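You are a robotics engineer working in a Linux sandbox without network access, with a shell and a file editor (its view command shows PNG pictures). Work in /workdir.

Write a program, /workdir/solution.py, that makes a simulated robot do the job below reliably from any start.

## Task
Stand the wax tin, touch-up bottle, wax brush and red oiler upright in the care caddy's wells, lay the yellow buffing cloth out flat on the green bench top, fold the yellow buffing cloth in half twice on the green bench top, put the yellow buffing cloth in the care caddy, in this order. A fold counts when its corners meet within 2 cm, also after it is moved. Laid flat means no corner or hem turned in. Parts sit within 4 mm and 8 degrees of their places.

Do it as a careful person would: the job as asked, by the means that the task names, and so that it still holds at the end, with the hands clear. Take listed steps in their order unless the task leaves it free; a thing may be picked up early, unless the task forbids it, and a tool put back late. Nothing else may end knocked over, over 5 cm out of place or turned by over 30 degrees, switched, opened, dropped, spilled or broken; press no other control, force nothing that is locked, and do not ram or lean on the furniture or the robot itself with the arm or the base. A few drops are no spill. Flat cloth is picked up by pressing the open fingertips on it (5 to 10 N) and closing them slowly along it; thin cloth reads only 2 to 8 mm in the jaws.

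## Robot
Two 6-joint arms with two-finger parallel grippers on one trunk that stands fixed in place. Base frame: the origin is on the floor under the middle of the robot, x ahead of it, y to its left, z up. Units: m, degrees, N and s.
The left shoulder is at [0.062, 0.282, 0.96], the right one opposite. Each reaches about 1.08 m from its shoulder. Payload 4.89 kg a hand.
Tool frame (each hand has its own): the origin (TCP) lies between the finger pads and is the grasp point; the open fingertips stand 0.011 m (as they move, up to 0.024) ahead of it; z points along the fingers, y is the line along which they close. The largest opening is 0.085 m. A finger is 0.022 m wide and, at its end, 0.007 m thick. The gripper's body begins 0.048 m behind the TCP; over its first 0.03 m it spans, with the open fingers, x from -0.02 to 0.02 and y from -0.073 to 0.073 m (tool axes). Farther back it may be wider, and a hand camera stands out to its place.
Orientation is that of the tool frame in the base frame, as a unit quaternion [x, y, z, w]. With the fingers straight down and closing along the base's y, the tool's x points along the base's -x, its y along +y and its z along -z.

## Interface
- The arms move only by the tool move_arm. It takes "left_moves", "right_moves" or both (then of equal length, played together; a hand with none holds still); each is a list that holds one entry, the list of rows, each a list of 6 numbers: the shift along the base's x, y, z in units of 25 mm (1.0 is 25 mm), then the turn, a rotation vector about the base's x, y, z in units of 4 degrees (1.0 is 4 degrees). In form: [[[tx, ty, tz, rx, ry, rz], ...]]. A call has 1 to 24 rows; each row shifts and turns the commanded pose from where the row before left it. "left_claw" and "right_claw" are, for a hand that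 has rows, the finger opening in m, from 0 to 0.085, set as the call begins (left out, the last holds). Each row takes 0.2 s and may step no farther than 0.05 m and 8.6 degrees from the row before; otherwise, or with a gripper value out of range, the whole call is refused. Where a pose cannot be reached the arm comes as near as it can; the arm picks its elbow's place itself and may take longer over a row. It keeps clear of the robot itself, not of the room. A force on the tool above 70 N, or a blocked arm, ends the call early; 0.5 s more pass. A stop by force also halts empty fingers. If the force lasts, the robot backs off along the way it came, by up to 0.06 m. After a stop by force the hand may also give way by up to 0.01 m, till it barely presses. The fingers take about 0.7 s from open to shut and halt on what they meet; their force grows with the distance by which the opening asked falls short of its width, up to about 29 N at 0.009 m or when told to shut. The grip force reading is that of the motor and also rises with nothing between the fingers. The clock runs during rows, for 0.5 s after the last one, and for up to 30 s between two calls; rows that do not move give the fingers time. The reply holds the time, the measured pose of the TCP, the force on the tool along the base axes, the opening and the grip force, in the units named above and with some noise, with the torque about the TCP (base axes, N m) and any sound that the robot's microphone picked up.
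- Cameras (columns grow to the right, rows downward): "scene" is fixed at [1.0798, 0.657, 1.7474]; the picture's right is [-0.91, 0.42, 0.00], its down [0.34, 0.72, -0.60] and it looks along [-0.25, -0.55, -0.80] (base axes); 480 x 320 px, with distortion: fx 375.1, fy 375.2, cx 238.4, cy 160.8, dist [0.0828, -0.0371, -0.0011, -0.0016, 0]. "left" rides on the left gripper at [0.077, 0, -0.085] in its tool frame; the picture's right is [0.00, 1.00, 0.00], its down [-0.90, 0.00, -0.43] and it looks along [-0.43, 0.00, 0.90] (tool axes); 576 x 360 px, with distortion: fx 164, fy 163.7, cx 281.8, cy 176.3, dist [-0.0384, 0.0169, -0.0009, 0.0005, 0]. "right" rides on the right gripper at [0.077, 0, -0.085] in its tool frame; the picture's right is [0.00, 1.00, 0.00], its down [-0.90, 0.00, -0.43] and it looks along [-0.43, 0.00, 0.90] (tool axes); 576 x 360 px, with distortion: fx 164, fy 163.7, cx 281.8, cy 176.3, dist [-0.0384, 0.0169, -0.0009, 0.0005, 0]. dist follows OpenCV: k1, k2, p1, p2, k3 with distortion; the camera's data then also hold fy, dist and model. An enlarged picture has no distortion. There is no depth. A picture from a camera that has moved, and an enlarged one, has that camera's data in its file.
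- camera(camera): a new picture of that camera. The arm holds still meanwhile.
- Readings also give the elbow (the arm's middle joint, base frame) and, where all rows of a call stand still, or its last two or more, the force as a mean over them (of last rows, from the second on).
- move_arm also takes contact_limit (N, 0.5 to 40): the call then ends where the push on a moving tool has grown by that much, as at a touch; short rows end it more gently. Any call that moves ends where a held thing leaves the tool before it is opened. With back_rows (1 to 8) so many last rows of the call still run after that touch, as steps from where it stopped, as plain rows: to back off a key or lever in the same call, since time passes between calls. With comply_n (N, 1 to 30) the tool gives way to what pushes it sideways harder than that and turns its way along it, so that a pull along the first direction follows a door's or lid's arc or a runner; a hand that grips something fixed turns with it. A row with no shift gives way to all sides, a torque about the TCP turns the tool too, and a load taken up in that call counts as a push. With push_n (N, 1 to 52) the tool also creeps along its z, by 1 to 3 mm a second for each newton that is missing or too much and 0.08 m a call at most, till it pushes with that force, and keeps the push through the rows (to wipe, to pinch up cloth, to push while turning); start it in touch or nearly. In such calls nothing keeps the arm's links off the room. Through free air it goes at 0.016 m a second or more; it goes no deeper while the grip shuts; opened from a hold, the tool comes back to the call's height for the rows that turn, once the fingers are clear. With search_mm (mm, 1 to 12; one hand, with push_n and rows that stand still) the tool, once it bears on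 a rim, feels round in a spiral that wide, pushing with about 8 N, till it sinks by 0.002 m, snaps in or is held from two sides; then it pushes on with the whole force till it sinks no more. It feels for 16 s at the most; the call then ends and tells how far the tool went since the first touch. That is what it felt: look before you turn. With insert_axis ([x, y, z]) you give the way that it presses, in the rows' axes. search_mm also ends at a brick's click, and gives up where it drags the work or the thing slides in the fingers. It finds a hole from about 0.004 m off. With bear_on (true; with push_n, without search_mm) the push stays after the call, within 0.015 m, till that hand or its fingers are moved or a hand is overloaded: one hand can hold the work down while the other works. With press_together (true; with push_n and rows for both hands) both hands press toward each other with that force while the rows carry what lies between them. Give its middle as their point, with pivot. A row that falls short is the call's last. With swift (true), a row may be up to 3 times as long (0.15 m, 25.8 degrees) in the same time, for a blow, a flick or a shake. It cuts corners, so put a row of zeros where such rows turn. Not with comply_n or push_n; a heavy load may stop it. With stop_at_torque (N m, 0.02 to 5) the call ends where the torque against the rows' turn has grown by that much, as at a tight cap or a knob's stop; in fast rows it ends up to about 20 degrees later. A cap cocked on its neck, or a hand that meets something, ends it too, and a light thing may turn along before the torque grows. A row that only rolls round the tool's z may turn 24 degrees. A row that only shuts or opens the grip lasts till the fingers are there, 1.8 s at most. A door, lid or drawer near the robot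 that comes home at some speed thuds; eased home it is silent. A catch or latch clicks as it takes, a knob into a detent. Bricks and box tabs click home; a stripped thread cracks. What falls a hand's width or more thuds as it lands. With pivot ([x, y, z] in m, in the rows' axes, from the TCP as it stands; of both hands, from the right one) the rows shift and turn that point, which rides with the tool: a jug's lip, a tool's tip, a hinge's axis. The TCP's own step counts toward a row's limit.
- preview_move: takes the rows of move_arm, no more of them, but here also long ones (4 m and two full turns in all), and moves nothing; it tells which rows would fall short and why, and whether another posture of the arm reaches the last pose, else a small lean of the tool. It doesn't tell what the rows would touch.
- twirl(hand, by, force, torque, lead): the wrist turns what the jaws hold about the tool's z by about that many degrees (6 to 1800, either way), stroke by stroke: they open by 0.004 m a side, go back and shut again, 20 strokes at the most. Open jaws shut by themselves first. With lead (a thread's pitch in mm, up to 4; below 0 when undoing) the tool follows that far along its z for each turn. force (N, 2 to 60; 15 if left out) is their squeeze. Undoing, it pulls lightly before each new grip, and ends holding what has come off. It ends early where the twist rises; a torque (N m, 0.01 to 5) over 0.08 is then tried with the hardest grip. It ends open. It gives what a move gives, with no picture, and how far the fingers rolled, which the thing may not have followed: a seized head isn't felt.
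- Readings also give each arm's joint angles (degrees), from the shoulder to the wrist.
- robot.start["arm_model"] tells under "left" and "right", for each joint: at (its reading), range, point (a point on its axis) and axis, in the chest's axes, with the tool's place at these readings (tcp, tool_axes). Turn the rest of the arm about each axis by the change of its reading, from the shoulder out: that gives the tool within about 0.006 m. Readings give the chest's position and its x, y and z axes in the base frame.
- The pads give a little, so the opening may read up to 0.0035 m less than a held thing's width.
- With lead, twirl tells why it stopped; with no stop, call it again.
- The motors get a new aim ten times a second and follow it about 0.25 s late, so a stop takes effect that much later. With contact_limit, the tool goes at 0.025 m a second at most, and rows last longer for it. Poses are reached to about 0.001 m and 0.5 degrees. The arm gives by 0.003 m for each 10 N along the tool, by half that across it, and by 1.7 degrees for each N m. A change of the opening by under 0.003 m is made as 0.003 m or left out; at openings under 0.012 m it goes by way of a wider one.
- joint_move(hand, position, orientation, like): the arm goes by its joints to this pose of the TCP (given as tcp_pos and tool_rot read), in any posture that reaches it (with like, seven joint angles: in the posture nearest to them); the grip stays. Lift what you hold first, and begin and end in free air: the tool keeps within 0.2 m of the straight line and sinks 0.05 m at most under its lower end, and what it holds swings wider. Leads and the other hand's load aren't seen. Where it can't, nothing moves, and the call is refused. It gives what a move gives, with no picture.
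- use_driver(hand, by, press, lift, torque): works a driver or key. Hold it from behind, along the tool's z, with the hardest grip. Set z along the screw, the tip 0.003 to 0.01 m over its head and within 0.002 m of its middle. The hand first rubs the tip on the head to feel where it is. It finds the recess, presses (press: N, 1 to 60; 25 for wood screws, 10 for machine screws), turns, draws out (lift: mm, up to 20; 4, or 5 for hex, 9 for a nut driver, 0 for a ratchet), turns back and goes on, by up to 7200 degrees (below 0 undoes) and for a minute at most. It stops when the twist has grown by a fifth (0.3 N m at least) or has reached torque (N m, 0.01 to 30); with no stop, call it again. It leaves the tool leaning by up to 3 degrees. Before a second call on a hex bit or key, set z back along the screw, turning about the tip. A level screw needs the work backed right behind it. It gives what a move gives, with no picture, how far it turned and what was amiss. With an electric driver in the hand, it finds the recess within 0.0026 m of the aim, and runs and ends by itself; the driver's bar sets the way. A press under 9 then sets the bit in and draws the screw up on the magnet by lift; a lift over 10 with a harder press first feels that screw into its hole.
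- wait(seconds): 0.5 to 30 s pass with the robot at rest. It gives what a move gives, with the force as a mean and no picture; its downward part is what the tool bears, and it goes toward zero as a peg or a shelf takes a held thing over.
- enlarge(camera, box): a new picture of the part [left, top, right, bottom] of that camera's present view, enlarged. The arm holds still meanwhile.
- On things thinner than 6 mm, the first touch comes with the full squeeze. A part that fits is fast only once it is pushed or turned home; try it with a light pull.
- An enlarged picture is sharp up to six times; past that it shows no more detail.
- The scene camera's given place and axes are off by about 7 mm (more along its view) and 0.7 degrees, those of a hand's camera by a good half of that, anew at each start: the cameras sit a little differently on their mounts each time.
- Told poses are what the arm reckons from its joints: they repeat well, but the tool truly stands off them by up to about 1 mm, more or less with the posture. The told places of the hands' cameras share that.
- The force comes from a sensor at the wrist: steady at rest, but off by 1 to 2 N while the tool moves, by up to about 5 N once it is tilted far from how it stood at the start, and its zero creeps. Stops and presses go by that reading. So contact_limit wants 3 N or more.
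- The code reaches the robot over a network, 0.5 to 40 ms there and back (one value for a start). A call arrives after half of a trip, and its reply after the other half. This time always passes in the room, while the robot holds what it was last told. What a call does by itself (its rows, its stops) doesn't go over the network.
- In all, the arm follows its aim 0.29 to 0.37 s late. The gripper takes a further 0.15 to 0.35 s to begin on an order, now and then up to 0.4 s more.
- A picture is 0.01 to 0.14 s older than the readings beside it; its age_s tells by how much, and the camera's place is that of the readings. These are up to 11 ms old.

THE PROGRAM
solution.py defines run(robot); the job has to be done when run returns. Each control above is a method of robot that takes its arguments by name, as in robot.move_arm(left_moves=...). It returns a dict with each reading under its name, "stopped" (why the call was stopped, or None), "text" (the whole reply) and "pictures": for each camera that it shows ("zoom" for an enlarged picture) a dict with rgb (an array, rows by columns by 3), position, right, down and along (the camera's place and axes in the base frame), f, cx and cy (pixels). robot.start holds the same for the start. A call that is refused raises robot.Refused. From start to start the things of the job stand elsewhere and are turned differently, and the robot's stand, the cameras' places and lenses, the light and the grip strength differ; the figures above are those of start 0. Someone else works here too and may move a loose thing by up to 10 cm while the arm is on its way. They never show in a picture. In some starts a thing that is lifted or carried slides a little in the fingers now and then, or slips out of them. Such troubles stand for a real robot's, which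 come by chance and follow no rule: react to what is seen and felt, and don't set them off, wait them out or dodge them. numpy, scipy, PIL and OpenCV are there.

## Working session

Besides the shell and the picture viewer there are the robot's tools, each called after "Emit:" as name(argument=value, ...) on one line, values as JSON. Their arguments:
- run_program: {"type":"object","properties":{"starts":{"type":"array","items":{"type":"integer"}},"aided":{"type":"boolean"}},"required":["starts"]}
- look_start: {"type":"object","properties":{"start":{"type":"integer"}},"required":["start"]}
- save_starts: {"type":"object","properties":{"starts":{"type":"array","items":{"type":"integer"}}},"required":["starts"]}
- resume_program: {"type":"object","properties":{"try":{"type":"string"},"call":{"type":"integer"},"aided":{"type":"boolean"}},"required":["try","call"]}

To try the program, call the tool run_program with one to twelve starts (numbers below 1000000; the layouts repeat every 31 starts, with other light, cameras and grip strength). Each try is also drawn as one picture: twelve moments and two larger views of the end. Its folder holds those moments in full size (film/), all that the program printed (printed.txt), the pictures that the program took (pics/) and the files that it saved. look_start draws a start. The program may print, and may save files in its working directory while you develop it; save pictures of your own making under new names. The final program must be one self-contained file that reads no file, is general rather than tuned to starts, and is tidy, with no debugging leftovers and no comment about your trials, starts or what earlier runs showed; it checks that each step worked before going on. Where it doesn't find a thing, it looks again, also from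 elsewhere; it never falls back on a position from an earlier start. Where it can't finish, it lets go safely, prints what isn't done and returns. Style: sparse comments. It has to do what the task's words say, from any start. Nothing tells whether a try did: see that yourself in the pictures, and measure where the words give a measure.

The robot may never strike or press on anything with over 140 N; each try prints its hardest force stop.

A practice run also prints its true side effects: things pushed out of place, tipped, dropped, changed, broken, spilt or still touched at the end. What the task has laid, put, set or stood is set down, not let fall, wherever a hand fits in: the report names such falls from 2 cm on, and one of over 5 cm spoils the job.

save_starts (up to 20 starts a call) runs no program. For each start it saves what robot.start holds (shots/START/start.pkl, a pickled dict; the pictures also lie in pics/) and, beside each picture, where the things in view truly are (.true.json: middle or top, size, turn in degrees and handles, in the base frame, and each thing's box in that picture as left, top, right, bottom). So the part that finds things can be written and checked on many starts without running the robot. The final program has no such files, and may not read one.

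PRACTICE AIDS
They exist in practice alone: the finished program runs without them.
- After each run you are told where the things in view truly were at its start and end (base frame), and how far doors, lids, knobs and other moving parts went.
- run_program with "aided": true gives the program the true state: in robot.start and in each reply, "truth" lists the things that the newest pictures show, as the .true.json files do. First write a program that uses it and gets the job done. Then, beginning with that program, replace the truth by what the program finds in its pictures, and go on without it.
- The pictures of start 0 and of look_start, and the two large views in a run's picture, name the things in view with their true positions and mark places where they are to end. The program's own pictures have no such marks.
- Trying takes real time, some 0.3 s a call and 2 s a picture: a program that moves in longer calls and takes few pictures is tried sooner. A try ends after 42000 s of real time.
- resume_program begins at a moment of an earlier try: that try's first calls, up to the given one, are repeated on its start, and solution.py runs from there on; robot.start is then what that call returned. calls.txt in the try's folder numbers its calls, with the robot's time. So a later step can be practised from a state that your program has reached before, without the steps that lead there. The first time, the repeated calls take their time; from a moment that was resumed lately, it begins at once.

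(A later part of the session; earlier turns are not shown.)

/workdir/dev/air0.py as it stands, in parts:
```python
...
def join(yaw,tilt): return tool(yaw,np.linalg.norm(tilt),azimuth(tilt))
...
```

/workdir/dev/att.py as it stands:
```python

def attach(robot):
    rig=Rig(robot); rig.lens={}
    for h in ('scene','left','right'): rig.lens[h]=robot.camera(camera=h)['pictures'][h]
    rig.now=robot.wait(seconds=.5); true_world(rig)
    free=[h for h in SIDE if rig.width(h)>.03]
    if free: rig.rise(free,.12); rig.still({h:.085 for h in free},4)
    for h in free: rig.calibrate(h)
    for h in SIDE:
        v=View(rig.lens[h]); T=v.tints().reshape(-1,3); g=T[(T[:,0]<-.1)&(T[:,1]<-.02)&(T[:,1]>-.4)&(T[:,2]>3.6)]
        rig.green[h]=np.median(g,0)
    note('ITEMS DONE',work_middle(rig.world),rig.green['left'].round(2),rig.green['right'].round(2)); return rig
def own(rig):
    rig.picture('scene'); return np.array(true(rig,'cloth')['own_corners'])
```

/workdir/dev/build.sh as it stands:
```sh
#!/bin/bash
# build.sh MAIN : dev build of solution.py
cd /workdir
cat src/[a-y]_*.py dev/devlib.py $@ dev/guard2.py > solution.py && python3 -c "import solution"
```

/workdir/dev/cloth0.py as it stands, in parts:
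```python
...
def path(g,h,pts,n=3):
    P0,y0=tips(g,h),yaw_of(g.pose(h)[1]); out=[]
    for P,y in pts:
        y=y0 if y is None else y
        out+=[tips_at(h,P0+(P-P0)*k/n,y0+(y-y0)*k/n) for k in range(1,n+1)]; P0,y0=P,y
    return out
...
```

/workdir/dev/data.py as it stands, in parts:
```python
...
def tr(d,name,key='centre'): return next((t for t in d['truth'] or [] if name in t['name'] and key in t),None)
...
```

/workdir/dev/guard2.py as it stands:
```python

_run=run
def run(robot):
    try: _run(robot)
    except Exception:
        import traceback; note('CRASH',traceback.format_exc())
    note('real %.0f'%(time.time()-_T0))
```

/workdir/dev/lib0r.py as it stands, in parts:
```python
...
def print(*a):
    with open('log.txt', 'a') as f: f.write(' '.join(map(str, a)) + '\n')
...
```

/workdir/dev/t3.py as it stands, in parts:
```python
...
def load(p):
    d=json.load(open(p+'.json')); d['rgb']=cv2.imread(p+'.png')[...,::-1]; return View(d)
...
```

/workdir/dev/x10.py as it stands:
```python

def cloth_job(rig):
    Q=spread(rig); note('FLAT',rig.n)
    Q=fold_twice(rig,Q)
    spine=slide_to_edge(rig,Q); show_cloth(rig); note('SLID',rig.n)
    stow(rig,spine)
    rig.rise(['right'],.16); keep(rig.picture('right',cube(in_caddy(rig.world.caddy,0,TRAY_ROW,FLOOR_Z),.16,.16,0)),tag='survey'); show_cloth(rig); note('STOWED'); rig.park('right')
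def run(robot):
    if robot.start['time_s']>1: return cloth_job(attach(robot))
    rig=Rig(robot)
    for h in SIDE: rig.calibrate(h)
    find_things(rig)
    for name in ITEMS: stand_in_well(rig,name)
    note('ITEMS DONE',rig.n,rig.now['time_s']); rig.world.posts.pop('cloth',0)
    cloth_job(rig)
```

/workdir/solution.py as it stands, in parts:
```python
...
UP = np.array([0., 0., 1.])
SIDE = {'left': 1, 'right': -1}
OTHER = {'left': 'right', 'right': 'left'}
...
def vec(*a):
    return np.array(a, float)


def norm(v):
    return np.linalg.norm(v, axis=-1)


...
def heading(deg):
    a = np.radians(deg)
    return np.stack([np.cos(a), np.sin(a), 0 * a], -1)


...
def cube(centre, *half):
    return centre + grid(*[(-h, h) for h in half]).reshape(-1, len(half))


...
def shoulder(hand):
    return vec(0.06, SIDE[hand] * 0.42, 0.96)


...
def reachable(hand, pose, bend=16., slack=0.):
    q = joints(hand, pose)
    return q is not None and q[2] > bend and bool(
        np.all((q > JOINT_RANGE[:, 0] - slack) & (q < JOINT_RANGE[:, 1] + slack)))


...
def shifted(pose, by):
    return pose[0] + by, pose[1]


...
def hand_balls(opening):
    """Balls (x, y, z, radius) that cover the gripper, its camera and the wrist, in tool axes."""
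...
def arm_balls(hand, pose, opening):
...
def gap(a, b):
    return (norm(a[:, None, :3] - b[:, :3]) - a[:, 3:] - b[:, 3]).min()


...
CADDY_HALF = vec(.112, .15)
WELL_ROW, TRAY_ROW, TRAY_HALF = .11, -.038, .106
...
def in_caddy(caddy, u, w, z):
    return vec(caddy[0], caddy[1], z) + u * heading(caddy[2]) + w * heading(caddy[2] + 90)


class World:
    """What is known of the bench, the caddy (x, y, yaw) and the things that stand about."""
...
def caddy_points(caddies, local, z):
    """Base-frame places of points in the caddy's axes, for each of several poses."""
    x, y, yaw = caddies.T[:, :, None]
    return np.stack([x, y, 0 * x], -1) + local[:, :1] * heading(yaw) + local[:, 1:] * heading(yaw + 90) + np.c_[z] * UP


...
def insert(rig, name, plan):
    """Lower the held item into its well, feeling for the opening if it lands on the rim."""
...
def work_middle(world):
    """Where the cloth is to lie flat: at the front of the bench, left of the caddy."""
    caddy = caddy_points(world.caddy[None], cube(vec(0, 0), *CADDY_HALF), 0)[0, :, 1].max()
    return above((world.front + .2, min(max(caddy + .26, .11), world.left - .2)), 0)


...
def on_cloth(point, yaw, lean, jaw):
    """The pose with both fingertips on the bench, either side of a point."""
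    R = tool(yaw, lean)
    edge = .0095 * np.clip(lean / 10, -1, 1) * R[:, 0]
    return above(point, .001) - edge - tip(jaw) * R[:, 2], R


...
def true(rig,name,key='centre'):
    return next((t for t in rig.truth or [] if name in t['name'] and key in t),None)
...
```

```bash
cd /workdir && cat src/e_see.py src/f_items.py
```

```text
# ---------------------------------------------------------------- finding things

# outlines from foot to top: height and radius in mm, and the colour from there on
SHAPES = {
    'wax tin': ((6, 28, 'brown'), (29, 28, None), (41, 28, 'white'), (41, 23, 'lid'), (41, 0, None)),
    'touch-up bottle': ((1, 18, 'white'), (21, 18, 'navy'), (56, 18, 'white'), (65, 14.5, None), (68, 11.3, 'navy'),
                        (86, 11.3, 'navy'), (86, 0, None)),
    'wax brush': ((1, 13, 'brown'), (22, 13, 'brown'), (34, 10.5, 'brown'), (45, 12, 'gold'), (58, 11.7, 'tan'),
                  (76, 13.5, 'tan'), (83, 9, 'tan'), (83, 0, None)),
    'red oiler': ((1, 11, 'red'), (46, 11, 'red'), (53, 7, 'white'), (61, 7, 'white'), (63, 2.5, 'white'), (84, 1.5, None)),
}


def climb(score, start, step, rounds):
    """Search ever finer grids round the best point so far; gives the point and its score."""
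    offsets = grid(*[span(2, 1) if s else [0] for s in step]).reshape(-1, len(step)) * step
    for k in range(rounds):
        values = score(start + offsets / 2 ** k)
        start = start + offsets[np.argmax(values)] / 2 ** k
    return start, values.max()


def likeness(view, name, fine=1):
    """A function that tells how much the picture looks like an item with given feet and axes."""
    images = {colour: view.match(colour) for _, _, colour in SHAPES[name] if colour}
    around = np.radians(np.arange(0, 360, 45 / fine))[:, None]
    along = (np.arange(2 * fine) + .5)[:, None, None] / (2 * fine)

    def score(feet, axes=UP, floor=BENCH_Z):
        feet, axes = feet[:, None, None], np.broadcast_to(axes, feet.shape)[:, None, None]
        side = unit(np.cross(axes, view.pos - feet))
        out = np.cos(around) * np.cross(side, axes) + np.sin(around) * side
        total = weights = 1e-9
        for (z0, r0, colour), (z1, r1, _) in zip(SHAPES[name], SHAPES[name][1:]):
            if colour:
                radius = r0 + along * (r1 - r0)
                P = feet + (radius * out + (z0 + along * (z1 - z0)) * axes) / 1000
                facing = ((out * (z1 - z0) + axes * (r0 - r1)) * unit(view.pos - P)).sum(-1)
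                seen = np.maximum(facing, 0) * radius[..., 0] * view.shows(P) * (P[..., 2] > np.reshape(floor, (-1, 1, 1)))
                share = (seen * sample(images[colour], view.px(P))).sum((1, 2)) / (seen.sum((1, 2)) + 1e-9)
                weight = seen.mean((1, 2)) ** .7
                total, weights = total + weight * np.log(share + .1), weights + weight
        return np.where(weights > 1e-6, np.exp(total / weights) - .1, 0)

    return score


def bench_green(view):
    points = grid(np.arange(.66, 1.2, .01), np.arange(-.45, .35, .01), [BENCH_Z]).reshape(-1, 3)
    tints = sample(view.tints() + view.green, view.px(points[view.shows(points)]))
    return np.median(tints[norm((tints - np.median(tints, 0))[:, :2]) < .1], 0)


def seen_as(views, colour, points):
    """How well each picture shows a colour at the points; nan where it doesn't show them."""
    return np.array([np.where(view.shows(points), sample(view.match(colour), view.px(points)), np.nan) for view in views])


def find_bench(world, views):
    x, y = np.arange(.45, .95, .001), np.arange(-.3, .7, .001)
    green = np.nan_to_num(np.fmax.reduce(seen_as(views, 'green', grid(x, y, [BENCH_Z])[:, :, 0])))
    world.front = x[np.argmax(gaussian_filter1d(green[:, y < .3].mean(1), 3, order=1))]
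    world.left = y[np.argmin(gaussian_filter1d(green[x > world.front].mean(0), 3, order=1))]
    world.back, world.right = world.front + BENCH_SIZE[0], world.left - BENCH_SIZE[1]
    return np.median(green[x > world.front][:, y < world.left]) > .5


def caddy_edges():
    """Points on the caddy's outline, then on the rims of its hollows, and the way off the wood at each."""
    points, outward = [], []
    for middle, half, sign in ((vec(0, 0), CADDY_HALF, 1), (vec(0, TRAY_ROW), vec(TRAY_HALF, TRAY_HALF), -1)):
        for normal in heading(vec(0, 90, 180, 270))[:, :2]:
            points.append(middle + half * (normal + span(.96, .08)[:, None] * normal[::-1]))
            outward.append(np.tile(sign * normal, (len(points[-1]), 1)))
    for item in ITEMS.values():
        outward.append(-heading(np.arange(0, 360, 20))[:, :2])
        points.append((item.well, WELL_ROW) - item.bore * outward[-1])
    return np.vstack(points), np.vstack(outward)


def caddy_points(caddies, local, z):
    """Base-frame places of points in the caddy's axes, for each of several poses."""
    x, y, yaw = caddies.T[:, :, None]
    return np.stack([x, y, 0 * x], -1) + local[:, :1] * heading(yaw) + local[:, 1:] * heading(yaw + 90) + np.c_[z] * UP


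def fit_caddy(view, caddy, focus=None):
    """Lay the caddy's edges on those of the picture, above all the ones near a focus."""
    local, outward = caddy_edges()
    outer = (np.abs(local) - CADDY_HALF).max(1) > -.001
    outward = caddy_points(caddy[None] * (0, 0, 1), outward, 0)[0]
    facing = (outward * (view.pos - caddy_points(caddy[None], local, 0)[0])).sum(1) > 0
    z = np.where(outer & facing, BENCH_Z, RIM_Z)
    points = caddy_points(caddy[None], local, z)[0]
    normals = image_normals(view, points, np.cross(outward, UP))
    weights = view.shows(points) * (1. if focus is None else .1 + np.exp(-norm(points - focus) / .06))
    channels = np.where(outer[:, None], (2.5, 0, 0), (0, 0, 1.5))
    pixels = view.focal[0] / norm(points - view.pos)[:, None]
    for blur, step in ((.003, .005), (.001, .0012), (.0003, .0004)):
        image = view.tints(max(.6 * blur * np.median(pixels), .6))
        across = normals * np.maximum(blur * pixels, 1.2)

        def contrast(caddies):
            uv = view.px(caddy_points(caddies, local, z))
            steps = ((sample(image, uv - across, np.nan) - sample(image, uv + across, np.nan)) * channels).sum(-1)
            return np.nan_to_num(steps / (abs(steps) + .5)) @ weights / (weights.sum() + 1e-9)

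        caddy, score = climb(contrast, caddy, vec(step, step, 400 * step), 2)
    return caddy, score


def find_caddy(world, views):
    x, y = np.arange(world.front, world.back, .005), np.arange(world.right, world.left - .02, .005)
    points = grid(x, y, [RIM_Z - .008])[:, :, 0]
    wood = np.nan_to_num(np.fmax.reduce(seen_as(views, 'wood', points) - seen_as(views, 'green', points))).astype(np.float32)
    offsets, best = grid(*[span(.22, .005)] * 2), (-np.inf,)
    for yaw in range(0, 180, 3):
        beyond = (np.abs(offsets @ np.c_[heading(yaw), heading(yaw + 90)][:2]) - CADDY_HALF).max(-1)
        stencil = ((beyond < 0) - 1. * ((beyond > 0) & (beyond < .03))).astype(np.float32)
        fit = cv2.filter2D(wood, -1, stencil, borderType=cv2.BORDER_CONSTANT)
        i, j = np.unravel_index(np.argmax(fit), fit.shape)
        best = max(best, (fit[i, j], x[i], y[j], yaw))
    rough = vec(*best[1:])
    view = min(views, key=lambda view: norm(view.pos[:2] - rough[:2]))
    caddy, score = max((fit_caddy(view, rough + (0, 0, half)) for half in (0, 180)), key=lambda fit: fit[1])
    note('   caddy', caddy.round(4), round(score, 2))  #DEV
    if score > .2:
        world.caddy = caddy
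    return score > .2


def ground(world, name, points):
    """The height at which an item would stand at each point."""
    tray = np.abs(world.caddy_local(points) - (0, TRAY_ROW)).max(-1) < TRAY_HALF
    sunk = tray | (norm((points - well(world, name))[..., :2]) < .005)
    return np.where(world.caddy_distance(points) > 0, BENCH_Z, np.where(sunk, FLOOR_Z, RIM_Z))


def search_item(world, views, name, feet, fine):
    """The best of some places for a standing item, refined, and its score."""
    scores = [likeness(view, name, fine) for view in views]

    def score(feet):
        feet[:, 2] = ground(world, name, feet)
        home = norm(feet - well(world, name)) < .005
        odds = np.where(home | (world.caddy_distance(feet) > ITEMS[name].radius / 2), 1, .7)
        weights = np.array([view.shows(feet + .03 * UP) / norm(feet - view.pos) ** 2 for view in views])
        values = [score(feet, UP, np.where(home, RIM_Z, BENCH_Z)) for score in scores]
        return odds * (weights * values).sum(0) / (weights.sum(0) + 1e-9)

    foot, value = climb(score, feet[np.argmax(score(feet))], vec(.002, .002, 0), 4)
    foot[2] = ground(world, name, foot)
    return foot, value


def find_items(world, views):
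    points = world.raster(.005, [BENCH_Z]).reshape(-1, 3)
    points = points[np.fmax.reduce(seen_as(views, 'green', points + .03 * UP)) < .4]
    world.feet, world.posts = {}, {}
    for name in ('red oiler', 'touch-up bottle', 'wax tin', 'wax brush'):
        free = distance_to_posts(world, points, name) > ITEMS[name].radius - .004
        foot, score = search_item(world, views, name, np.vstack([points[free], well(world, name)]), 1)
        note('   item', name, foot.round(4), round(score, 2))  #DEV
        if score > .25:
            world.place(name, foot)
    points = world.raster(.015, BENCH_Z + np.arange(.005, .07, .01))
    tops = np.where(np.fmin.reduce(seen_as(views, 'yellow', points)) > .3, points[..., 2], 0).max(-1)
    heap = (tops > 0) & (distance_to_posts(world, points[:, :, 0], None) > .006)
    world.posts['cloth'] = [(x, y, .01, top) for (x, y, _), top in zip(points[heap, 0], tops[heap])]


def find_things(rig):
    """Look over the bench with both hands, each time from other places, and find all that is on it."""
    world = rig.world
    rig.rise(SIDE, .14)
    for _ in range(3):
        world.surveys += 1
        middle = vec(.78, 0, 1.06) + .03 * heading(137 * world.surveys)
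        views = []
        for offsets in ({'right': -.26, 'left': .26}, {'left': .46, 'right': 0}):
            for hand, y in offsets.items():
                rig.reach(hand, (middle + (0, y, 0), tool(0, 8)), .085)
            for hand, y in offsets.items():
                views.append(rig.picture(hand, cube(above(middle + (.1, y, 0), .02), .31, .32, 0)))
                rig.green[hand] = views[-1].green = bench_green(views[-1])
                save('survey', rig, views[-1], hand=hand)  #DEV
        if find_bench(world, views) and find_caddy(world, views):
            return find_items(world, views)
    raise Trouble('the bench and the caddy are not to be seen')


def look_at_item(rig, hand, name, within):
    """Take a close look to place an item exactly; it has to be where it is thought to be."""
    world, item, foot = rig.world, ITEMS[name], rig.world.feet[name]
    view = rig.picture(hand, cube(foot + UP * item.height / 2, item.radius + .02, item.radius + .02, item.height / 2))
    found, score = search_item(world, [view], name, foot + grid(span(.016, .004), span(.016, .004), [0]).reshape(-1, 3), 3)
    save('item', rig, view, hand=hand, name=name, guess=foot)  #DEV
    note('   look', name, ((found - foot) * 1000).round(1), round(score, 2), off_truth(rig, name, found))  #DEV
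    if score < (.2 if seated(world, name) else .35) or norm(found - foot) > within:
        raise Trouble(f'the {name} is not where it was')
    world.place(name, found)


def look_at_caddy(rig, hand, name):
    """Take a close look to place the caddy exactly, above all the well for an item."""
    world = rig.world
    view = rig.picture(hand, caddy_points(world.caddy[None], cube(vec(0, 0), .125, .165), RIM_Z)[0])
    caddy, score = fit_caddy(view, world.caddy, well(world, name) + (RIM_Z - FLOOR_Z) * UP)
    save('caddy', rig, view, hand=hand, guess=world.caddy)  #DEV
    note('   caddy', ((caddy - world.caddy) * (1000, 1000, 1)).round(1), round(score, 2))  #DEV
    if score < .15:
        raise Trouble('the caddy is not where it was')
    inside = [other for other in ITEMS if seated(world, other)]
    world.caddy = caddy
    for other in inside:
        world.place(other, well(world, other))


# ---------------------------------------------------------------- standing the items in their wells

Plan = namedtuple('Plan', 'cost hand lean height yaw_from yaw_to')


def opening(name, spare):
    return min(2 * ITEMS[name].radius + spare, .085)


def grip_pose(name, foot, yaw, lean, height):
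    """The pose that holds a standing item with the fingertips at a height above its foot."""
    R = tool(yaw, lean)
    pad = foot + UP * (height + .011 * abs(np.sin(np.radians(lean))) + .012 * np.cos(np.radians(lean)))
    return pad - R[:, 2] * (tip(opening(name, 0)) - .012), R


def grip_yaws(world, hand, name, foot, lean, height, spare):
    """(cost, yaw) for each heading at which the hand can get at an item."""
    options = []
    for offset in range(-160, 161, 10):
        yaw = radial(hand, foot) + offset
        pose = grip_pose(name, foot, yaw, lean, height)
        if reachable(hand, pose) and reachable(hand, shifted(pose, .08 * UP), 12):
            room = min(world.clearance(arm_balls(hand, shifted(pose, z * UP), opening(name, spare)), [name])
                       for z in (0, .02))
            if room > .003:
                options.append((60 * max(.02 - room, 0) + abs(offset) / 600
                                + max(30 - joints(hand, pose)[2], 0) / 40, yaw))
    return options


def plan_carry(world, hand, name, goal):
    plans = []
    for lean in (0, 8, -8, 15, -15, 22, -22, 28, -28, 35, -35):
        for rank, height in enumerate(ITEMS[name].grips):
            cost = abs(lean) / 22 + .3 * rank
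            if plans and cost >= min(plans).cost:
                continue
            here = grip_yaws(world, hand, name, world.feet[name], lean, height, .028)
            there = grip_yaws(world, hand, name, goal, lean, height, .008) if here else []
            plans += [Plan(cost + a + b + abs(yaw_a - yaw_b) / 600, hand, lean, height, yaw_a, yaw_b)
                      for a, yaw_a in here for b, yaw_b in there]
    return min(plans, default=None)


def free_spot(world, name, near):
    """A place on the bench, clear of everything and in reach of both hands."""
    spots = grid(world.front + np.arange(.06, .2, .02), np.arange(-.16, .21, .02), [BENCH_Z]).reshape(-1, 3)
    room = np.minimum(distance_to_posts(world, spots, name), world.caddy_distance(spots))
    return spots[np.argmin(norm(spots - near) + 20 * np.maximum(ITEMS[name].radius + .055 - room, 0))]


def low_routes(world, name, start, goal):
    """Ways for an item's foot that pass between the other things, the best first."""
    bends = grid(world.front + np.arange(.04, .5, .04), np.arange(world.right + .04, world.left, .04), [0]).reshape(-1, 3)
    bends = np.vstack([(start + goal) / 2, bends])
    t = np.linspace(0, 1, 17)[1:, None]
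    routes = np.concatenate([start + t * (bends[:, None] - start), bends[:, None] + t * (goal - bends[:, None])], 1)
    room = distance_to_posts(world, routes, name) - ITEMS[name].radius
    wanted = np.minimum(.035, .004 + .5 * np.minimum(norm((routes - start)[..., :2]), norm((routes - goal)[..., :2])))
    cost = norm((bends - start)[:, :2]) + norm((bends - goal)[:, :2]) + 10 * np.maximum(wanted - room, 0).max(1)
    routes[..., 2] = BENCH_Z + np.clip(.06 + .6 * (ITEMS[name].radius - world.caddy_distance(routes)), .015, .04)
    return [routes[i] for i in np.argsort(cost) if (room[i] > wanted[i] / 2).all()][:25]


def gripped(rig, hand, name):
    return -.006 < rig.width(hand) - opening(name, 0) < .003


def take(rig, name, plan):
    hand = plan.hand

    def pose(up=0.):
        return shifted(grip_pose(name, rig.world.feet[name], plan.yaw_from, plan.lean, plan.height), up * UP)

    rig.rise([hand], .12)
    rig.move({hand: [pose(.115 - plan.height)]}, claw={hand: opening(name, .028)})
    look_at_item(rig, hand, name, .012)
    rig.move({hand: [pose(ITEMS[name].height + .008 - plan.height)]}, skip=[name])
    if rig.move({hand: [pose()]}, skip=[name], touch=5):
        raise Trouble(f'the fingers met something over the {name}')
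    look_at_item(rig, hand, name, .008)
    rig.move({hand: [pose()]}, skip=[name])
    rig.still({hand: 0})
    if not gripped(rig, hand, name):
        raise Trouble(f'the {name} is not in the hand')


def bring(rig, name, plan, goal):
    """Carry the held item to over a goal: low between the other things, else over them."""
    hand, start = plan.hand, rig.world.feet[name]
    high = [above(start + t * (goal - start), .1) for t in np.linspace(0, 1, 5)] + [above(goal, .04)]
    for route in low_routes(rig.world, name, start, goal) + [high]:
        feet = [above(start, route[0][2] - BENCH_Z), *route]
        way = np.r_[0, np.cumsum(norm(np.diff(feet, axis=0)[:, :2]))]
        turned = np.clip((way / (way[-1] + 1e-6) - .1) / .7, 0, 1)
        path = [grip_pose(name, foot, plan.yaw_from + t * (plan.yaw_to - plan.yaw_from), plan.lean, plan.height)
                for foot, t in zip(feet, turned)]
        if not rig.fault(rig.track({hand: path}, .16), skip=[name]):
            rig.move({hand: path}, .16, skip=[name])
            break
    else:
        raise Trouble(f'there is no way to carry the {name}')
    if not gripped(rig, hand, name):
        raise Trouble(f'the {name} slipped out')


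def release(rig, name, hand, foot):
    rig.still({hand: opening(name, .01)})
    rig.world.place(name, foot)
    rig.rise([hand], .12, skip=[name])


def set_down(rig, name, plan, spot):
    bring(rig, name, plan, spot)
    pose = grip_pose(name, spot, plan.yaw_to, plan.lean, plan.height)
    rig.move({plan.hand: [shifted(pose, -.006 * UP)]}, skip=[name], touch=4)
    release(rig, name, plan.hand, spot)


def insert(rig, name, plan):
    """Lower the held item into its well, feeling for the opening if it lands on the rim."""
    hand, world = plan.hand, rig.world
    for _ in range(3):
        bring(rig, name, plan, well(world, name))
        aim = well(world, name)
        look_at_caddy(rig, hand, name)
        world.place(name, aim)
        plan = plan._replace(yaw_from=plan.yaw_to)
        if norm(well(world, name) - aim) < .008:
            break
    else:
        raise Trouble('the caddy does not stay put')
    seat = grip_pose(name, well(world, name), plan.yaw_to, plan.lean, plan.height)
    rig.move({hand: [shifted(seat, .034 * UP)]}, skip=[name])
    rig.move({hand: [shifted(seat, -.004 * UP)]}, skip=[name, 'caddy'], touch=5)
    note('   down', name, ((rig.pose(hand)[0] - seat[0]) * 1000).round(1), 'yaw %.0f' % plan.yaw_to)  #DEV
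    if rig.pose(hand)[0][2] > seat[0][2] + .005:
        rig.call('move_arm', **{hand + '_moves': [[[0.] * 6] * 5]}, push_n=8, search_mm=5, insert_axis=[0, 0, -1])
        note('   searched', ((rig.pose(hand)[0] - seat[0]) * 1000).round(1))  #DEV
    if rig.pose(hand)[0][2] > seat[0][2] + .015:
        raise Trouble(f'the {name} does not go into its well')
    release(rig, name, hand, well(world, name))
    look_at_caddy(rig, hand, name)
    look_at_item(rig, hand, name, .005)


def put_back(rig, name, plan):
    """After a mishap: stand a held item on the bench and draw the hands back."""
    hand = plan.hand
    if gripped(rig, hand, name):
        foot = rig.pose(hand)[0] - grip_pose(name, vec(0, 0, 0), rig.yaw(hand), plan.lean, plan.height)[0]
        rig.world.place(name, foot)
        spot = free_spot(rig.world, name, foot)
        yaws = grip_yaws(rig.world, hand, name, spot, plan.lean, plan.height, .008) or [(0, radial(hand, spot))]
        set_down(rig, name, plan._replace(yaw_from=rig.yaw(hand), yaw_to=min(yaws)[1]), spot)
    else:
        rig.still({hand: max(rig.width(hand), opening(name, .01))})
        rig.rise([hand], .12, skip=[name])


def stand_in_well(rig, name):
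    world = rig.world
    for _ in range(8):
        if seated(world, name):
            return
        plan = None
        try:
            if name not in world.feet:
                raise Trouble(f'the {name} is not to be seen')
            plan = plan_carry(world, 'right', name, well(world, name))
            note('ITEM', name, rig.n, plan and np.round(plan[2:], 3))  #DEV
            if plan:
                rig.park('left')
                take(rig, name, plan)
                insert(rig, name, plan)
                continue
            spot = free_spot(world, name, world.feet[name])
            plan = plan_carry(world, 'left', name, spot)
            if not plan:
                raise Trouble(f'neither hand can get at the {name}')
            rig.park('right')
            take(rig, name, plan)
            set_down(rig, name, plan, spot)
        except Trouble as trouble:
            note('TROUBLE', trouble)  #DEV
            if plan:
                put_back(rig, name, plan)
            find_things(rig)
    if not seated(world, name):
        raise Trouble(f'the {name} is not in its well')
```

```bash
cd /workdir && bash dev/build.sh dev/att.py dev/x10.py && cat > dev/t16.py <<'EOF'
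import sys; sys.path.insert(0,'/workdir')
from solution import *
def show(pl,pr,jaw=.056):
    A,B=arm_balls('left',pl,jaw),arm_balls('right',pr,jaw)
    D=norm(A[:,None,:3]-B[:,:3])-A[:,3:]-B[:,3]; i,j=np.unravel_index(D.argmin(),D.shape)
    return round(D.min(),3),i,j
print(len(hand_balls(.05)))
for x,y in ((.795,.165),(.795,.28),(.795,.06),(.70,.165)):
  for yl in (90,-90):
    for yr in (90,-90):
      out=[]
      for ll,lr in ((0,0),(20,0),(-20,0),(0,20),(0,-20)):
        pl=on_cloth(vec(x,y+.064,0),yl,ll,.056); pr=on_cloth(vec(x,y-.064,0),yr,lr,.056)
        out.append((ll,lr,int(reachable('left',pl,14)),int(reachable('right',pr,14)),*show(pl,pr)))
      print(x,y,yl,yr,' '.join(str(tuple(map(float,o))).replace('.0,',',').replace(' ','') for o in out))
EOF
python3 dev/t16.py
```

```text
30
0.795 0.165 90 90 (0,0,1,1,-0.043,4,5.0) (20,0,1,1,-0.053,3,3.0) (-20,0,1,1,-0.001,4,5.0) (0,20,1,1,-0.008,4,5.0) (0,-20,1,0,-0.053,3,3.0)
0.795 0.165 90 -90 (0,0,1,1,-0.009,1,4.0) (20,0,1,1,-0.053,3,3.0) (-20,0,1,1,-0.018,4,4.0) (0,20,1,0,-0.053,3,3.0) (0,-20,1,1,-0.018,4,4.0)
0.795 0.165 -90 90 (0,0,1,1,-0.008,5,5.0) (20,0,1,1,0.026,5,5.0) (-20,0,1,1,-0.053,3,3.0) (0,20,1,1,0.026,5,5.0) (0,-20,1,0,-0.053,3,3.0)
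0.795 0.165 -90 -90 (0,0,1,1,-0.043,5,4.0) (20,0,1,1,-0.008,5,4.0) (-20,0,1,1,-0.053,3,3.0) (0,20,1,0,-0.053,3,3.0) (0,-20,1,1,-0.001,5,4.0)
0.795 0.28 90 90 (0,0,1,0,-0.043,4,5.0) (20,0,1,0,-0.053,3,3.0) (-20,0,1,0,-0.001,4,5.0) (0,20,1,0,-0.008,4,5.0) (0,-20,1,0,-0.053,3,3.0)
0.795 0.28 90 -90 (0,0,1,0,-0.009,1,4.0) (20,0,1,0,-0.053,3,3.0) (-20,0,1,0,-0.018,4,4.0) (0,20,1,0,-0.053,3,3.0) (0,-20,1,0,-0.018,4,4.0)
0.795 0.28 -90 90 (0,0,1,0,-0.008,5,5.0) (20,0,1,0,0.026,5,5.0) (-20,0,1,0,-0.053,3,3.0) (0,20,1,0,0.026,5,5.0) (0,-20,1,0,-0.053,3,3.0)
0.795 0.28 -90 -90 (0,0,1,0,-0.043,5,4.0) (20,0,1,0,-0.008,5,4.0) (-20,0,1,0,-0.053,3,3.0) (0,20,1,0,-0.053,3,3.0) (0,-20,1,0,-0.001,5,4.0)
0.795 0.06 90 90 (0,0,1,1,-0.043,4,5.0) (20,0,1,1,-0.053,3,3.0) (-20,0,1,1,-0.001,4,5.0) (0,20,1,1,-0.008,4,5.0) (0,-20,1,1,-0.053,3,3.0)
0.795 0.06 90 -90 (0,0,1,1,-0.009,1,4.0) (20,0,1,1,-0.053,3,3.0) (-20,0,1,1,-0.018,4,4.0) (0,20,1,1,-0.053,3,3.0) (0,-20,1,1,-0.018,4,4.0)
0.795 0.06 -90 90 (0,0,1,1,-0.008,5,5.0) (20,0,1,1,0.026,5,5.0) (-20,0,1,1,-0.053,3,3.0) (0,20,1,1,0.026,5,5.0) (0,-20,1,1,-0.053,3,3.0)
0.795 0.06 -90 -90 (0,0,1,1,-0.043,5,4.0) (20,0,1,1,-0.008,5,4.0) (-20,0,1,1,-0.053,3,3.0) (0,20,1,1,-0.053,3,3.0) (0,-20,1,1,-0.001,5,4.0)
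0.7 0.165 90 90 (0,0,1,1,-0.043,4,5.0) (20,0,1,1,-0.053,3,3.0) (-20,0,1,1,-0.001,4,5.0) (0,20,1,1,-0.008,4,5.0) (0,-20,1,1,-0.053,3,3.0)
0.7 0.165 90 -90 (0,0,1,1,-0.009,1,4.0) (20,0,1,1,-0.053,3,3.0) (-20,0,1,1,-0.018,4,4.0) (0,20,1,1,-0.053,3,3.0) (0,-20,1,1,-0.018,4,4.0)
0.7 0.165 -90 90 (0,0,1,1,-0.008,5,5.0) (20,0,1,1,0.026,5,5.0) (-20,0,1,1,-0.053,3,3.0) (0,20,1,1,0.026,5,5.0) (0,-20,1,1,-0.053,3,3.0)
0.7 0.165 -90 -90 (0,0,1,1,-0.043,5,4.0) (20,0,1,1,-0.008,5,4.0) (-20,0,1,1,-0.053,3,3.0) (0,20,1,1,-0.053,3,3.0) (0,-20,1,1,-0.001,5,4.0)
```

View /workdir/start0/pics/000_scene.png

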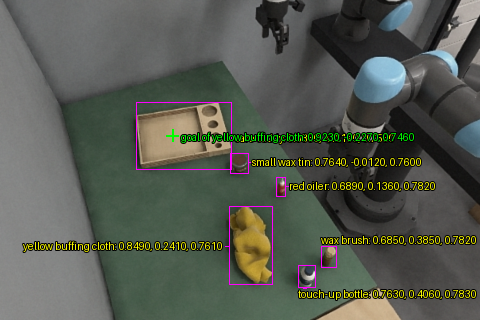

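```bash
cd /workdir && cat > dev/t17.py <<'EOF'
import sys; sys.path.insert(0,'/workdir')
from solution import *
def best(mid,theta,jaw=.056):
    # line direction theta: from open edge to closed edge
    d=heading(theta); po=mid-.060*d; pc=mid+.068*d; res=[]
    for ho in SIDE:
        hc=OTHER[ho]
        for lo in (0,4,8,12):
          for yo in (theta,theta+180):
            for so in (1,-1):
              A=on_cloth(po,yo,lo*so,jaw)
              if not (reachable(ho,A,14) and reachable(ho,shifted(A,.2*UP),14)): continue
              BA=arm_balls(ho,A,jaw); BA2=arm_balls(ho,shifted(A,.2*UP),jaw)
              for yc in (theta,theta+180):
                for lc in range(-44,45,4):
                    B=on_cloth(pc,yc,lc,jaw)
                    if reachable(hc,B,14) and reachable(hc,shifted(B,.2*UP),14) and gap(BA,arm_balls(hc,B,jaw))>.016 and gap(BA2,arm_balls(hc,shifted(B,.2*UP),jaw))>.016:
                        res.append((lo*6+abs(lc),ho[0],lo*so,lc))
    return min(res,default=None)
for x in (.70,.75):
  for y in (.11,.17,.23):
    print(x,y,' '.join('%d:%s'%(t,(lambda r: '-' if r is None else '%s%d/%d'%r[1:])(best(vec(x,y,0),t))) for t in range(-180,180,20)))
EOF
time python3 dev/t17.py
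```

```text
0.7 0.11 -180:l0/20 -160:l0/16 -140:l0/16 -120:l0/16 -100:l0/16 -80:l0/16 -60:l0/16 -40:l0/16 -20:- 0:r0/20 20:r0/20 40:r0/16 60:r0/16 80:r0/16 100:r0/16 120:r0/16 140:r0/16 160:r0/16
0.7 0.17 -180:l0/32 -160:l0/20 -140:l0/16 -120:l0/16 -100:l0/16 -80:l0/16 -60:l0/16 -40:- -20:- 0:r0/-28 20:r0/20 40:r0/16 60:r0/16 80:r0/16 100:r0/16 120:r0/16 140:r0/16 160:l0/32
0.7 0.23 -180:l0/32 -160:l0/20 -140:l0/16 -120:l0/16 -100:l0/16 -80:l0/16 -60:l0/20 -40:- -20:- 0:r0/-28 20:r0/20 40:r0/16 60:r0/16 80:r0/16 100:r0/16 120:- 140:- 160:l0/-40
0.75 0.11 -180:l0/24 -160:l0/16 -140:l0/16 -120:l0/16 -100:l0/16 -80:l0/16 -60:l0/16 -40:- -20:- 0:r12/12 20:r0/20 40:r0/16 60:r0/16 80:r0/16 100:r0/16 120:r0/16 140:r-4/20 160:l0/32
0.75 0.17 -180:l0/32 -160:l0/20 -140:l0/16 -120:l0/16 -100:l0/16 -80:l0/16 -60:- -40:- -20:- 0:- 20:r0/20 40:r0/16 60:r0/16 80:r0/16 100:r0/16 120:- 140:- 160:l0/-40
0.75 0.23 -180:l0/32 -160:l0/20 -140:l0/16 -120:l0/16 -100:l0/16 -80:l0/16 -60:- -40:- -20:- 0:- 20:r4/16 40:r4/16 60:r4/16 80:r8/12 100:- 120:- 140:- 160:l0/-44
real	0m24.756s
user	0m24.633s
sys	0m0.091s
```

```bash
cd /workdir && cat dev/data.py; cat dev/i_fold_v2.py | sed -n 1,70p; cat > dev/t18.py <<'EOF'
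import sys,json; sys.path.insert(0,'/workdir')
from solution import *
for n in range(31):
    T={}
    for c in ['scene','left','right']:
        for t in json.load(open(f'/workdir/shots/{n}/pics/000_{c}.true.json'))['things']: T[(t['name'],'top' in t)]=t
    b=next(t for t in T.values() if 'bench' in t['name'] and 'top' in t)['top']; c=next((t for t in T.values() if 'caddy' in t['name'] and 'centre' in t),None)
    W=World(); W.front,W.back,W.right,W.left=b[0]-.325,b[0]+.325,b[1]-.52,b[1]+.52
    if not c: print(n,'no caddy'); continue
    W.caddy=vec(*c['centre'][:2],c['yaw']); C=caddy_points(W.caddy[None],cube(vec(0,0),*CADDY_HALF),0)[0]
    k=C[:,1].argmax(); tr=in_caddy(W.caddy,0,TRAY_ROW,0)
    print(n,'front %.3f left %.2f caddy leftmost (%.2f %.2f) minx %.2f yaw %.0f ym %.2f tray (%.2f %.2f) r %.2f'%(W.front,W.left,C[k,0],C[k,1],C[:,0].min(),c['yaw'],work_middle(W)[1],tr[0],tr[1],norm((tr-shoulder('right'))[:2])))
EOF
python3 dev/t18.py
```

```text
import pickle,glob,sys,numpy as np,cv2,os
G={}
def load_src(upto='h'):
    s=''.join(open(f).read() for f in sorted(glob.glob('/workdir/src/[a-%s]_*.py'%upto))); G['note']=lambda *a:0; exec(s,G); return G
def views(run='015',kinds=None):
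    for f in sorted(glob.glob(f'/workdir/runs/{run}_*/d*.pkl')):
        d=pickle.load(open(f,'rb'))
        if kinds and d['kind'] not in kinds: continue
        v=G['View'].__new__(G['View']); v.__dict__.update(d['view']); d['v']=v; d['id']=f.split('start')[1][:-4]; yield d
def tr(d,name,key='centre'): return next((t for t in d['truth'] or [] if name in t['name'] and key in t),None)
def sheet(ims,cols,w,h=None,out='/workdir/dev/m.png'):
    h=h or w; T=[]
    for im in ims:
        k=min(w/im.shape[1],h/im.shape[0]); a=cv2.resize(im,None,fx=k,fy=k,interpolation=cv2.INTER_AREA)[:h,:w]; b=np.zeros((h,w,3),np.uint8); b[:a.shape[0],:a.shape[1]]=a; T.append(b)
    T+=[T[0]*0]*(-len(T)%cols); cv2.imwrite(out,np.vstack([np.hstack(T[i:i+cols]) for i in range(0,len(T),cols)])[...,::-1])


# ---------------------------------------------------------------- folding and stowing

HANG = CLOTH / 2 - .005
OVERHANG = .04


def line_poses(rig, ends, way, moves, jaw):
    """Poses for both hands astride the ends of a line, fit for the moves that follow."""
    def options(hand, point):
        poses = [(abs(lean) / 12 + abs(wrap(yaw - radial(hand, point))) / 120, on_cloth(point, yaw, lean, jaw))
                 for yaw in azimuth(way) + vec(90, -90) for lean in range(-36, 37, 6)]
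        return [(cost, pose) for cost, pose in poses if rig.world.clearance(arm_balls(hand, pose, jaw)) > .003
                and all(reachable(hand, shifted(pose, move), 14) for move in moves)]

    pairs = [(a + b, {'left': left, 'right': right}) for p, q in (ends, ends[::-1])
             for rights in [options('right', q)] for a, left in options('left', p) for b, right in rights]
    for _, poses in sorted(pairs, key=lambda pair: pair[0]):
        if all(gap(*[arm_balls(hand, shifted(pose, move), jaw) for hand, pose in poses.items()]) > .018 for move in moves):
            return poses
    raise Trouble('the hands cannot both get at the fold line')


def fold(rig, Q, way, shift, layers):
    """Pinch both ends of the line that halves the cloth, lift it and lay it over along way."""
    Q = min((np.roll(Q, k, 0) for k in range(4)), key=lambda Q: angle(Q[1] - Q[0], way))
    ends = np.array([Q[0] + Q[1], Q[2] + Q[3]]) / 2
    along = unit(ends[1] - ends[0])
    way = cross(along, UP)
    jaw = .05
    stops = ((0, 0), (0, HANG + .03), (shift - .28, HANG + .02), (shift - .17, HANG - .035), (shift, .006))
    moves = [ahead * way + height * UP for ahead, height in stops]
    poses = line_poses(rig, ends + (.008 + .008 * layers) * vec(1, -1)[:, None] * along, way, moves, jaw)
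    rig.park(*SIDE)
    for hand in sorted(poses, key=lambda hand: -poses[hand][0][0]):
        rig.reach(hand, shifted(poses[hand], .09 * UP), jaw)
    if not press_and_close(rig, poses, jaw):
        raise Trouble('the fold line will not be pinched')
    show_cloth(rig)  #DEV
    rig.move({hand: [shifted(pose, move) for move in moves[1:3]] for hand, pose in poses.items()}, .12, rest=3)
    show_cloth(rig)  #DEV
    need_hold(rig, *SIDE)
    rig.move({hand: [shifted(pose, move) for move in moves[3:]] for hand, pose in poses.items()}, .1)
    let_go(rig, *SIDE, jaw=.04)


def slide_to_edge(rig, Q):
    """Press two fingertips on the folded cloth and slide it till its four corners jut over the front edge."""
    middle, stack = Q.mean(0), min(Q, key=lambda q: q[0] + q[1])
    twist = wrap(180 - azimuth(stack - middle))
    goal = vec(rig.world.front + norm(stack - middle) - OVERHANG, work_middle(rig.world)[1] - .04, BENCH_Z)
    start, end = on_cloth(middle, -twist / 2, 0, .07), on_cloth(goal, twist / 2, 0, .07)
    rig.park('right')
    rig.move({'left': [shifted(start, .08 * UP), shifted(start, .025 * UP)]}, claw={'left': .07})
    if not rig.move({'left': [shifted(start, -.005 * UP)]}, touch=4):
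        raise Trouble('the fingers do not meet the folded cloth')
    depth = (rig.pose('left')[0] - start[0])[2] * UP
    rig.move({'left': [shifted(end, depth)]}, .05, push_n=4)
    rig.rise(['left'], .1, speed=.12)


def tray_path(rig, start):
    """The best way from a pose to trail the hanging cloth along a diagonal of the tray and draw back."""
    middle = in_caddy(rig.world.caddy, 0, TRAY_ROW, FLOOR_Z)
    half = CLOTH / np.sqrt(8)
    hang = 2 * half - OVERHANG + .005
    options = [((diagonal > 0) - lean / 25 + abs(wrap(yaw + facing - radial('right', middle))) / 200, yaw, facing, lean)
               for diagonal in (-45, -135, 45, 135) for yaw in [rig.world.caddy[2] + diagonal]
               for facing in (90, -90) for lean in range(-20, 31, 10)]
0 front 0.595 left 0.49 caddy leftmost (0.76 -0.08) minx 0.72 yaw 78 ym 0.18 tray (0.92 -0.23) r 0.88
1 front 0.595 left 0.49 caddy leftmost (0.91 -0.06) minx 0.72 yaw -41 ym 0.20 tray (0.87 -0.27) r 0.83
2 front 0.645 left 0.45 caddy leftmost (1.00 -0.13) minx 0.78 yaw -176 ym 0.13 tray (0.90 -0.25) r 0.85
3 front 0.595 left 0.40 caddy leftmost (0.82 -0.06) minx 0.64 yaw -145 ym 0.20 tray (0.79 -0.22) r 0.76
4 front 0.595 left 0.40 caddy leftmost (0.77 -0.11) minx 0.75 yaw 84 ym 0.15 tray (0.94 -0.24) r 0.90
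5 front 0.595 left 0.40 caddy leftmost (0.81 -0.07) minx 0.67 yaw 152 ym 0.19 tray (0.85 -0.22) r 0.82
6 front 0.595 left 0.40 caddy leftmost (0.83 -0.05) minx 0.69 yaw 152 ym 0.20 tray (0.87 -0.21) r 0.84
7 front 0.595 left 0.40 caddy leftmost (0.89 -0.18) minx 0.72 yaw -139 ym 0.11 tray (0.88 -0.34) r 0.82
8 front 0.595 left 0.40 caddy leftmost (0.88 -0.20) minx 0.73 yaw -30 ym 0.11 tray (0.89 -0.41) r 0.83
9 front 0.595 left 0.40 caddy leftmost (0.93 -0.03) minx 0.75 yaw 37 ym 0.20 tray (0.96 -0.24) r 0.91
10 front 0.595 left 0.40 caddy leftmost (0.83 -0.18) minx 0.65 yaw -36 ym 0.11 tray (0.81 -0.40) r 0.75
11 front 0.595 left 0.45 caddy leftmost (0.72 -0.13) minx 0.72 yaw 89 ym 0.13 tray (0.91 -0.24) r 0.86
12 front 0.595 left 0.40 caddy leftmost (0.68 -0.16) minx 0.68 yaw 90 ym 0.11 tray (0.87 -0.28) r 0.82
13 front 0.595 left 0.40 caddy leftmost (0.86 -0.01) minx 0.63 yaw 131 ym 0.20 tray (0.85 -0.17) r 0.82
14 front 0.595 left 0.40 caddy leftmost (0.76 -0.18) minx 0.65 yaw -119 ym 0.11 tray (0.80 -0.34) r 0.74
15 front 0.595 left 0.40 caddy leftmost (0.86 -0.24) minx 0.68 yaw -37 ym 0.11 tray (0.84 -0.46) r 0.78
16 front 0.595 left 0.40 caddy leftmost (1.03 -0.26) minx 0.75 yaw 113 ym 0.11 tray (0.97 -0.40) r 0.91
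17 front 0.595 left 0.40 caddy leftmost (1.04 -0.14) minx 0.74 yaw -89 ym 0.12 tray (0.85 -0.25) r 0.81
18 front 0.595 left 0.40 caddy leftmost (0.88 -0.21) minx 0.66 yaw 133 ym 0.11 tray (0.87 -0.37) r 0.82
19 front 0.595 left 0.40 caddy leftmost (0.88 -0.18) minx 0.80 yaw 164 ym 0.11 tray (0.96 -0.32) r 0.90
20 front 0.595 left 0.45 caddy leftmost (0.92 -0.03) minx 0.74 yaw 143 ym 0.23 tray (0.94 -0.19) r 0.91
21 front 0.595 left 0.40 caddy leftmost (0.72 -0.19) minx 0.71 yaw 89 ym 0.11 tray (0.90 -0.31) r 0.85
22 front 0.595 left 0.40 caddy leftmost (1.02 -0.21) minx 0.80 yaw 9 ym 0.11 tray (0.94 -0.41) r 0.88
23 front 0.595 left 0.40 caddy leftmost (0.82 -0.23) minx 0.67 yaw 48 ym 0.11 tray (0.89 -0.43) r 0.83
24 front 0.595 left 0.40 caddy leftmost (0.98 -0.03) minx 0.77 yaw -165 ym 0.20 tray (0.90 -0.16) r 0.88
25 front 0.595 left 0.45 caddy leftmost (0.77 -0.04) minx 0.65 yaw 157 ym 0.22 tray (0.83 -0.19) r 0.80
26 front 0.595 left 0.40 caddy leftmost (0.93 -0.05) minx 0.75 yaw -145 ym 0.20 tray (0.91 -0.21) r 0.87
27 front 0.595 left 0.40 caddy leftmost (0.69 -0.21) minx 0.63 yaw -104 ym 0.11 tray (0.77 -0.35) r 0.71
28 front 0.595 left 0.40 caddy leftmost (0.90 -0.05) minx 0.71 yaw -41 ym 0.20 tray (0.86 -0.27) r 0.82
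29 front 0.645 left 0.40 caddy leftmost (0.77 -0.11) minx 0.74 yaw -97 ym 0.15 tray (0.87 -0.24) r 0.83
30 front 0.595 left 0.40 caddy leftmost (0.80 -0.15) minx 0.66 yaw -29 ym 0.11 tray (0.81 -0.37) r 0.75
```

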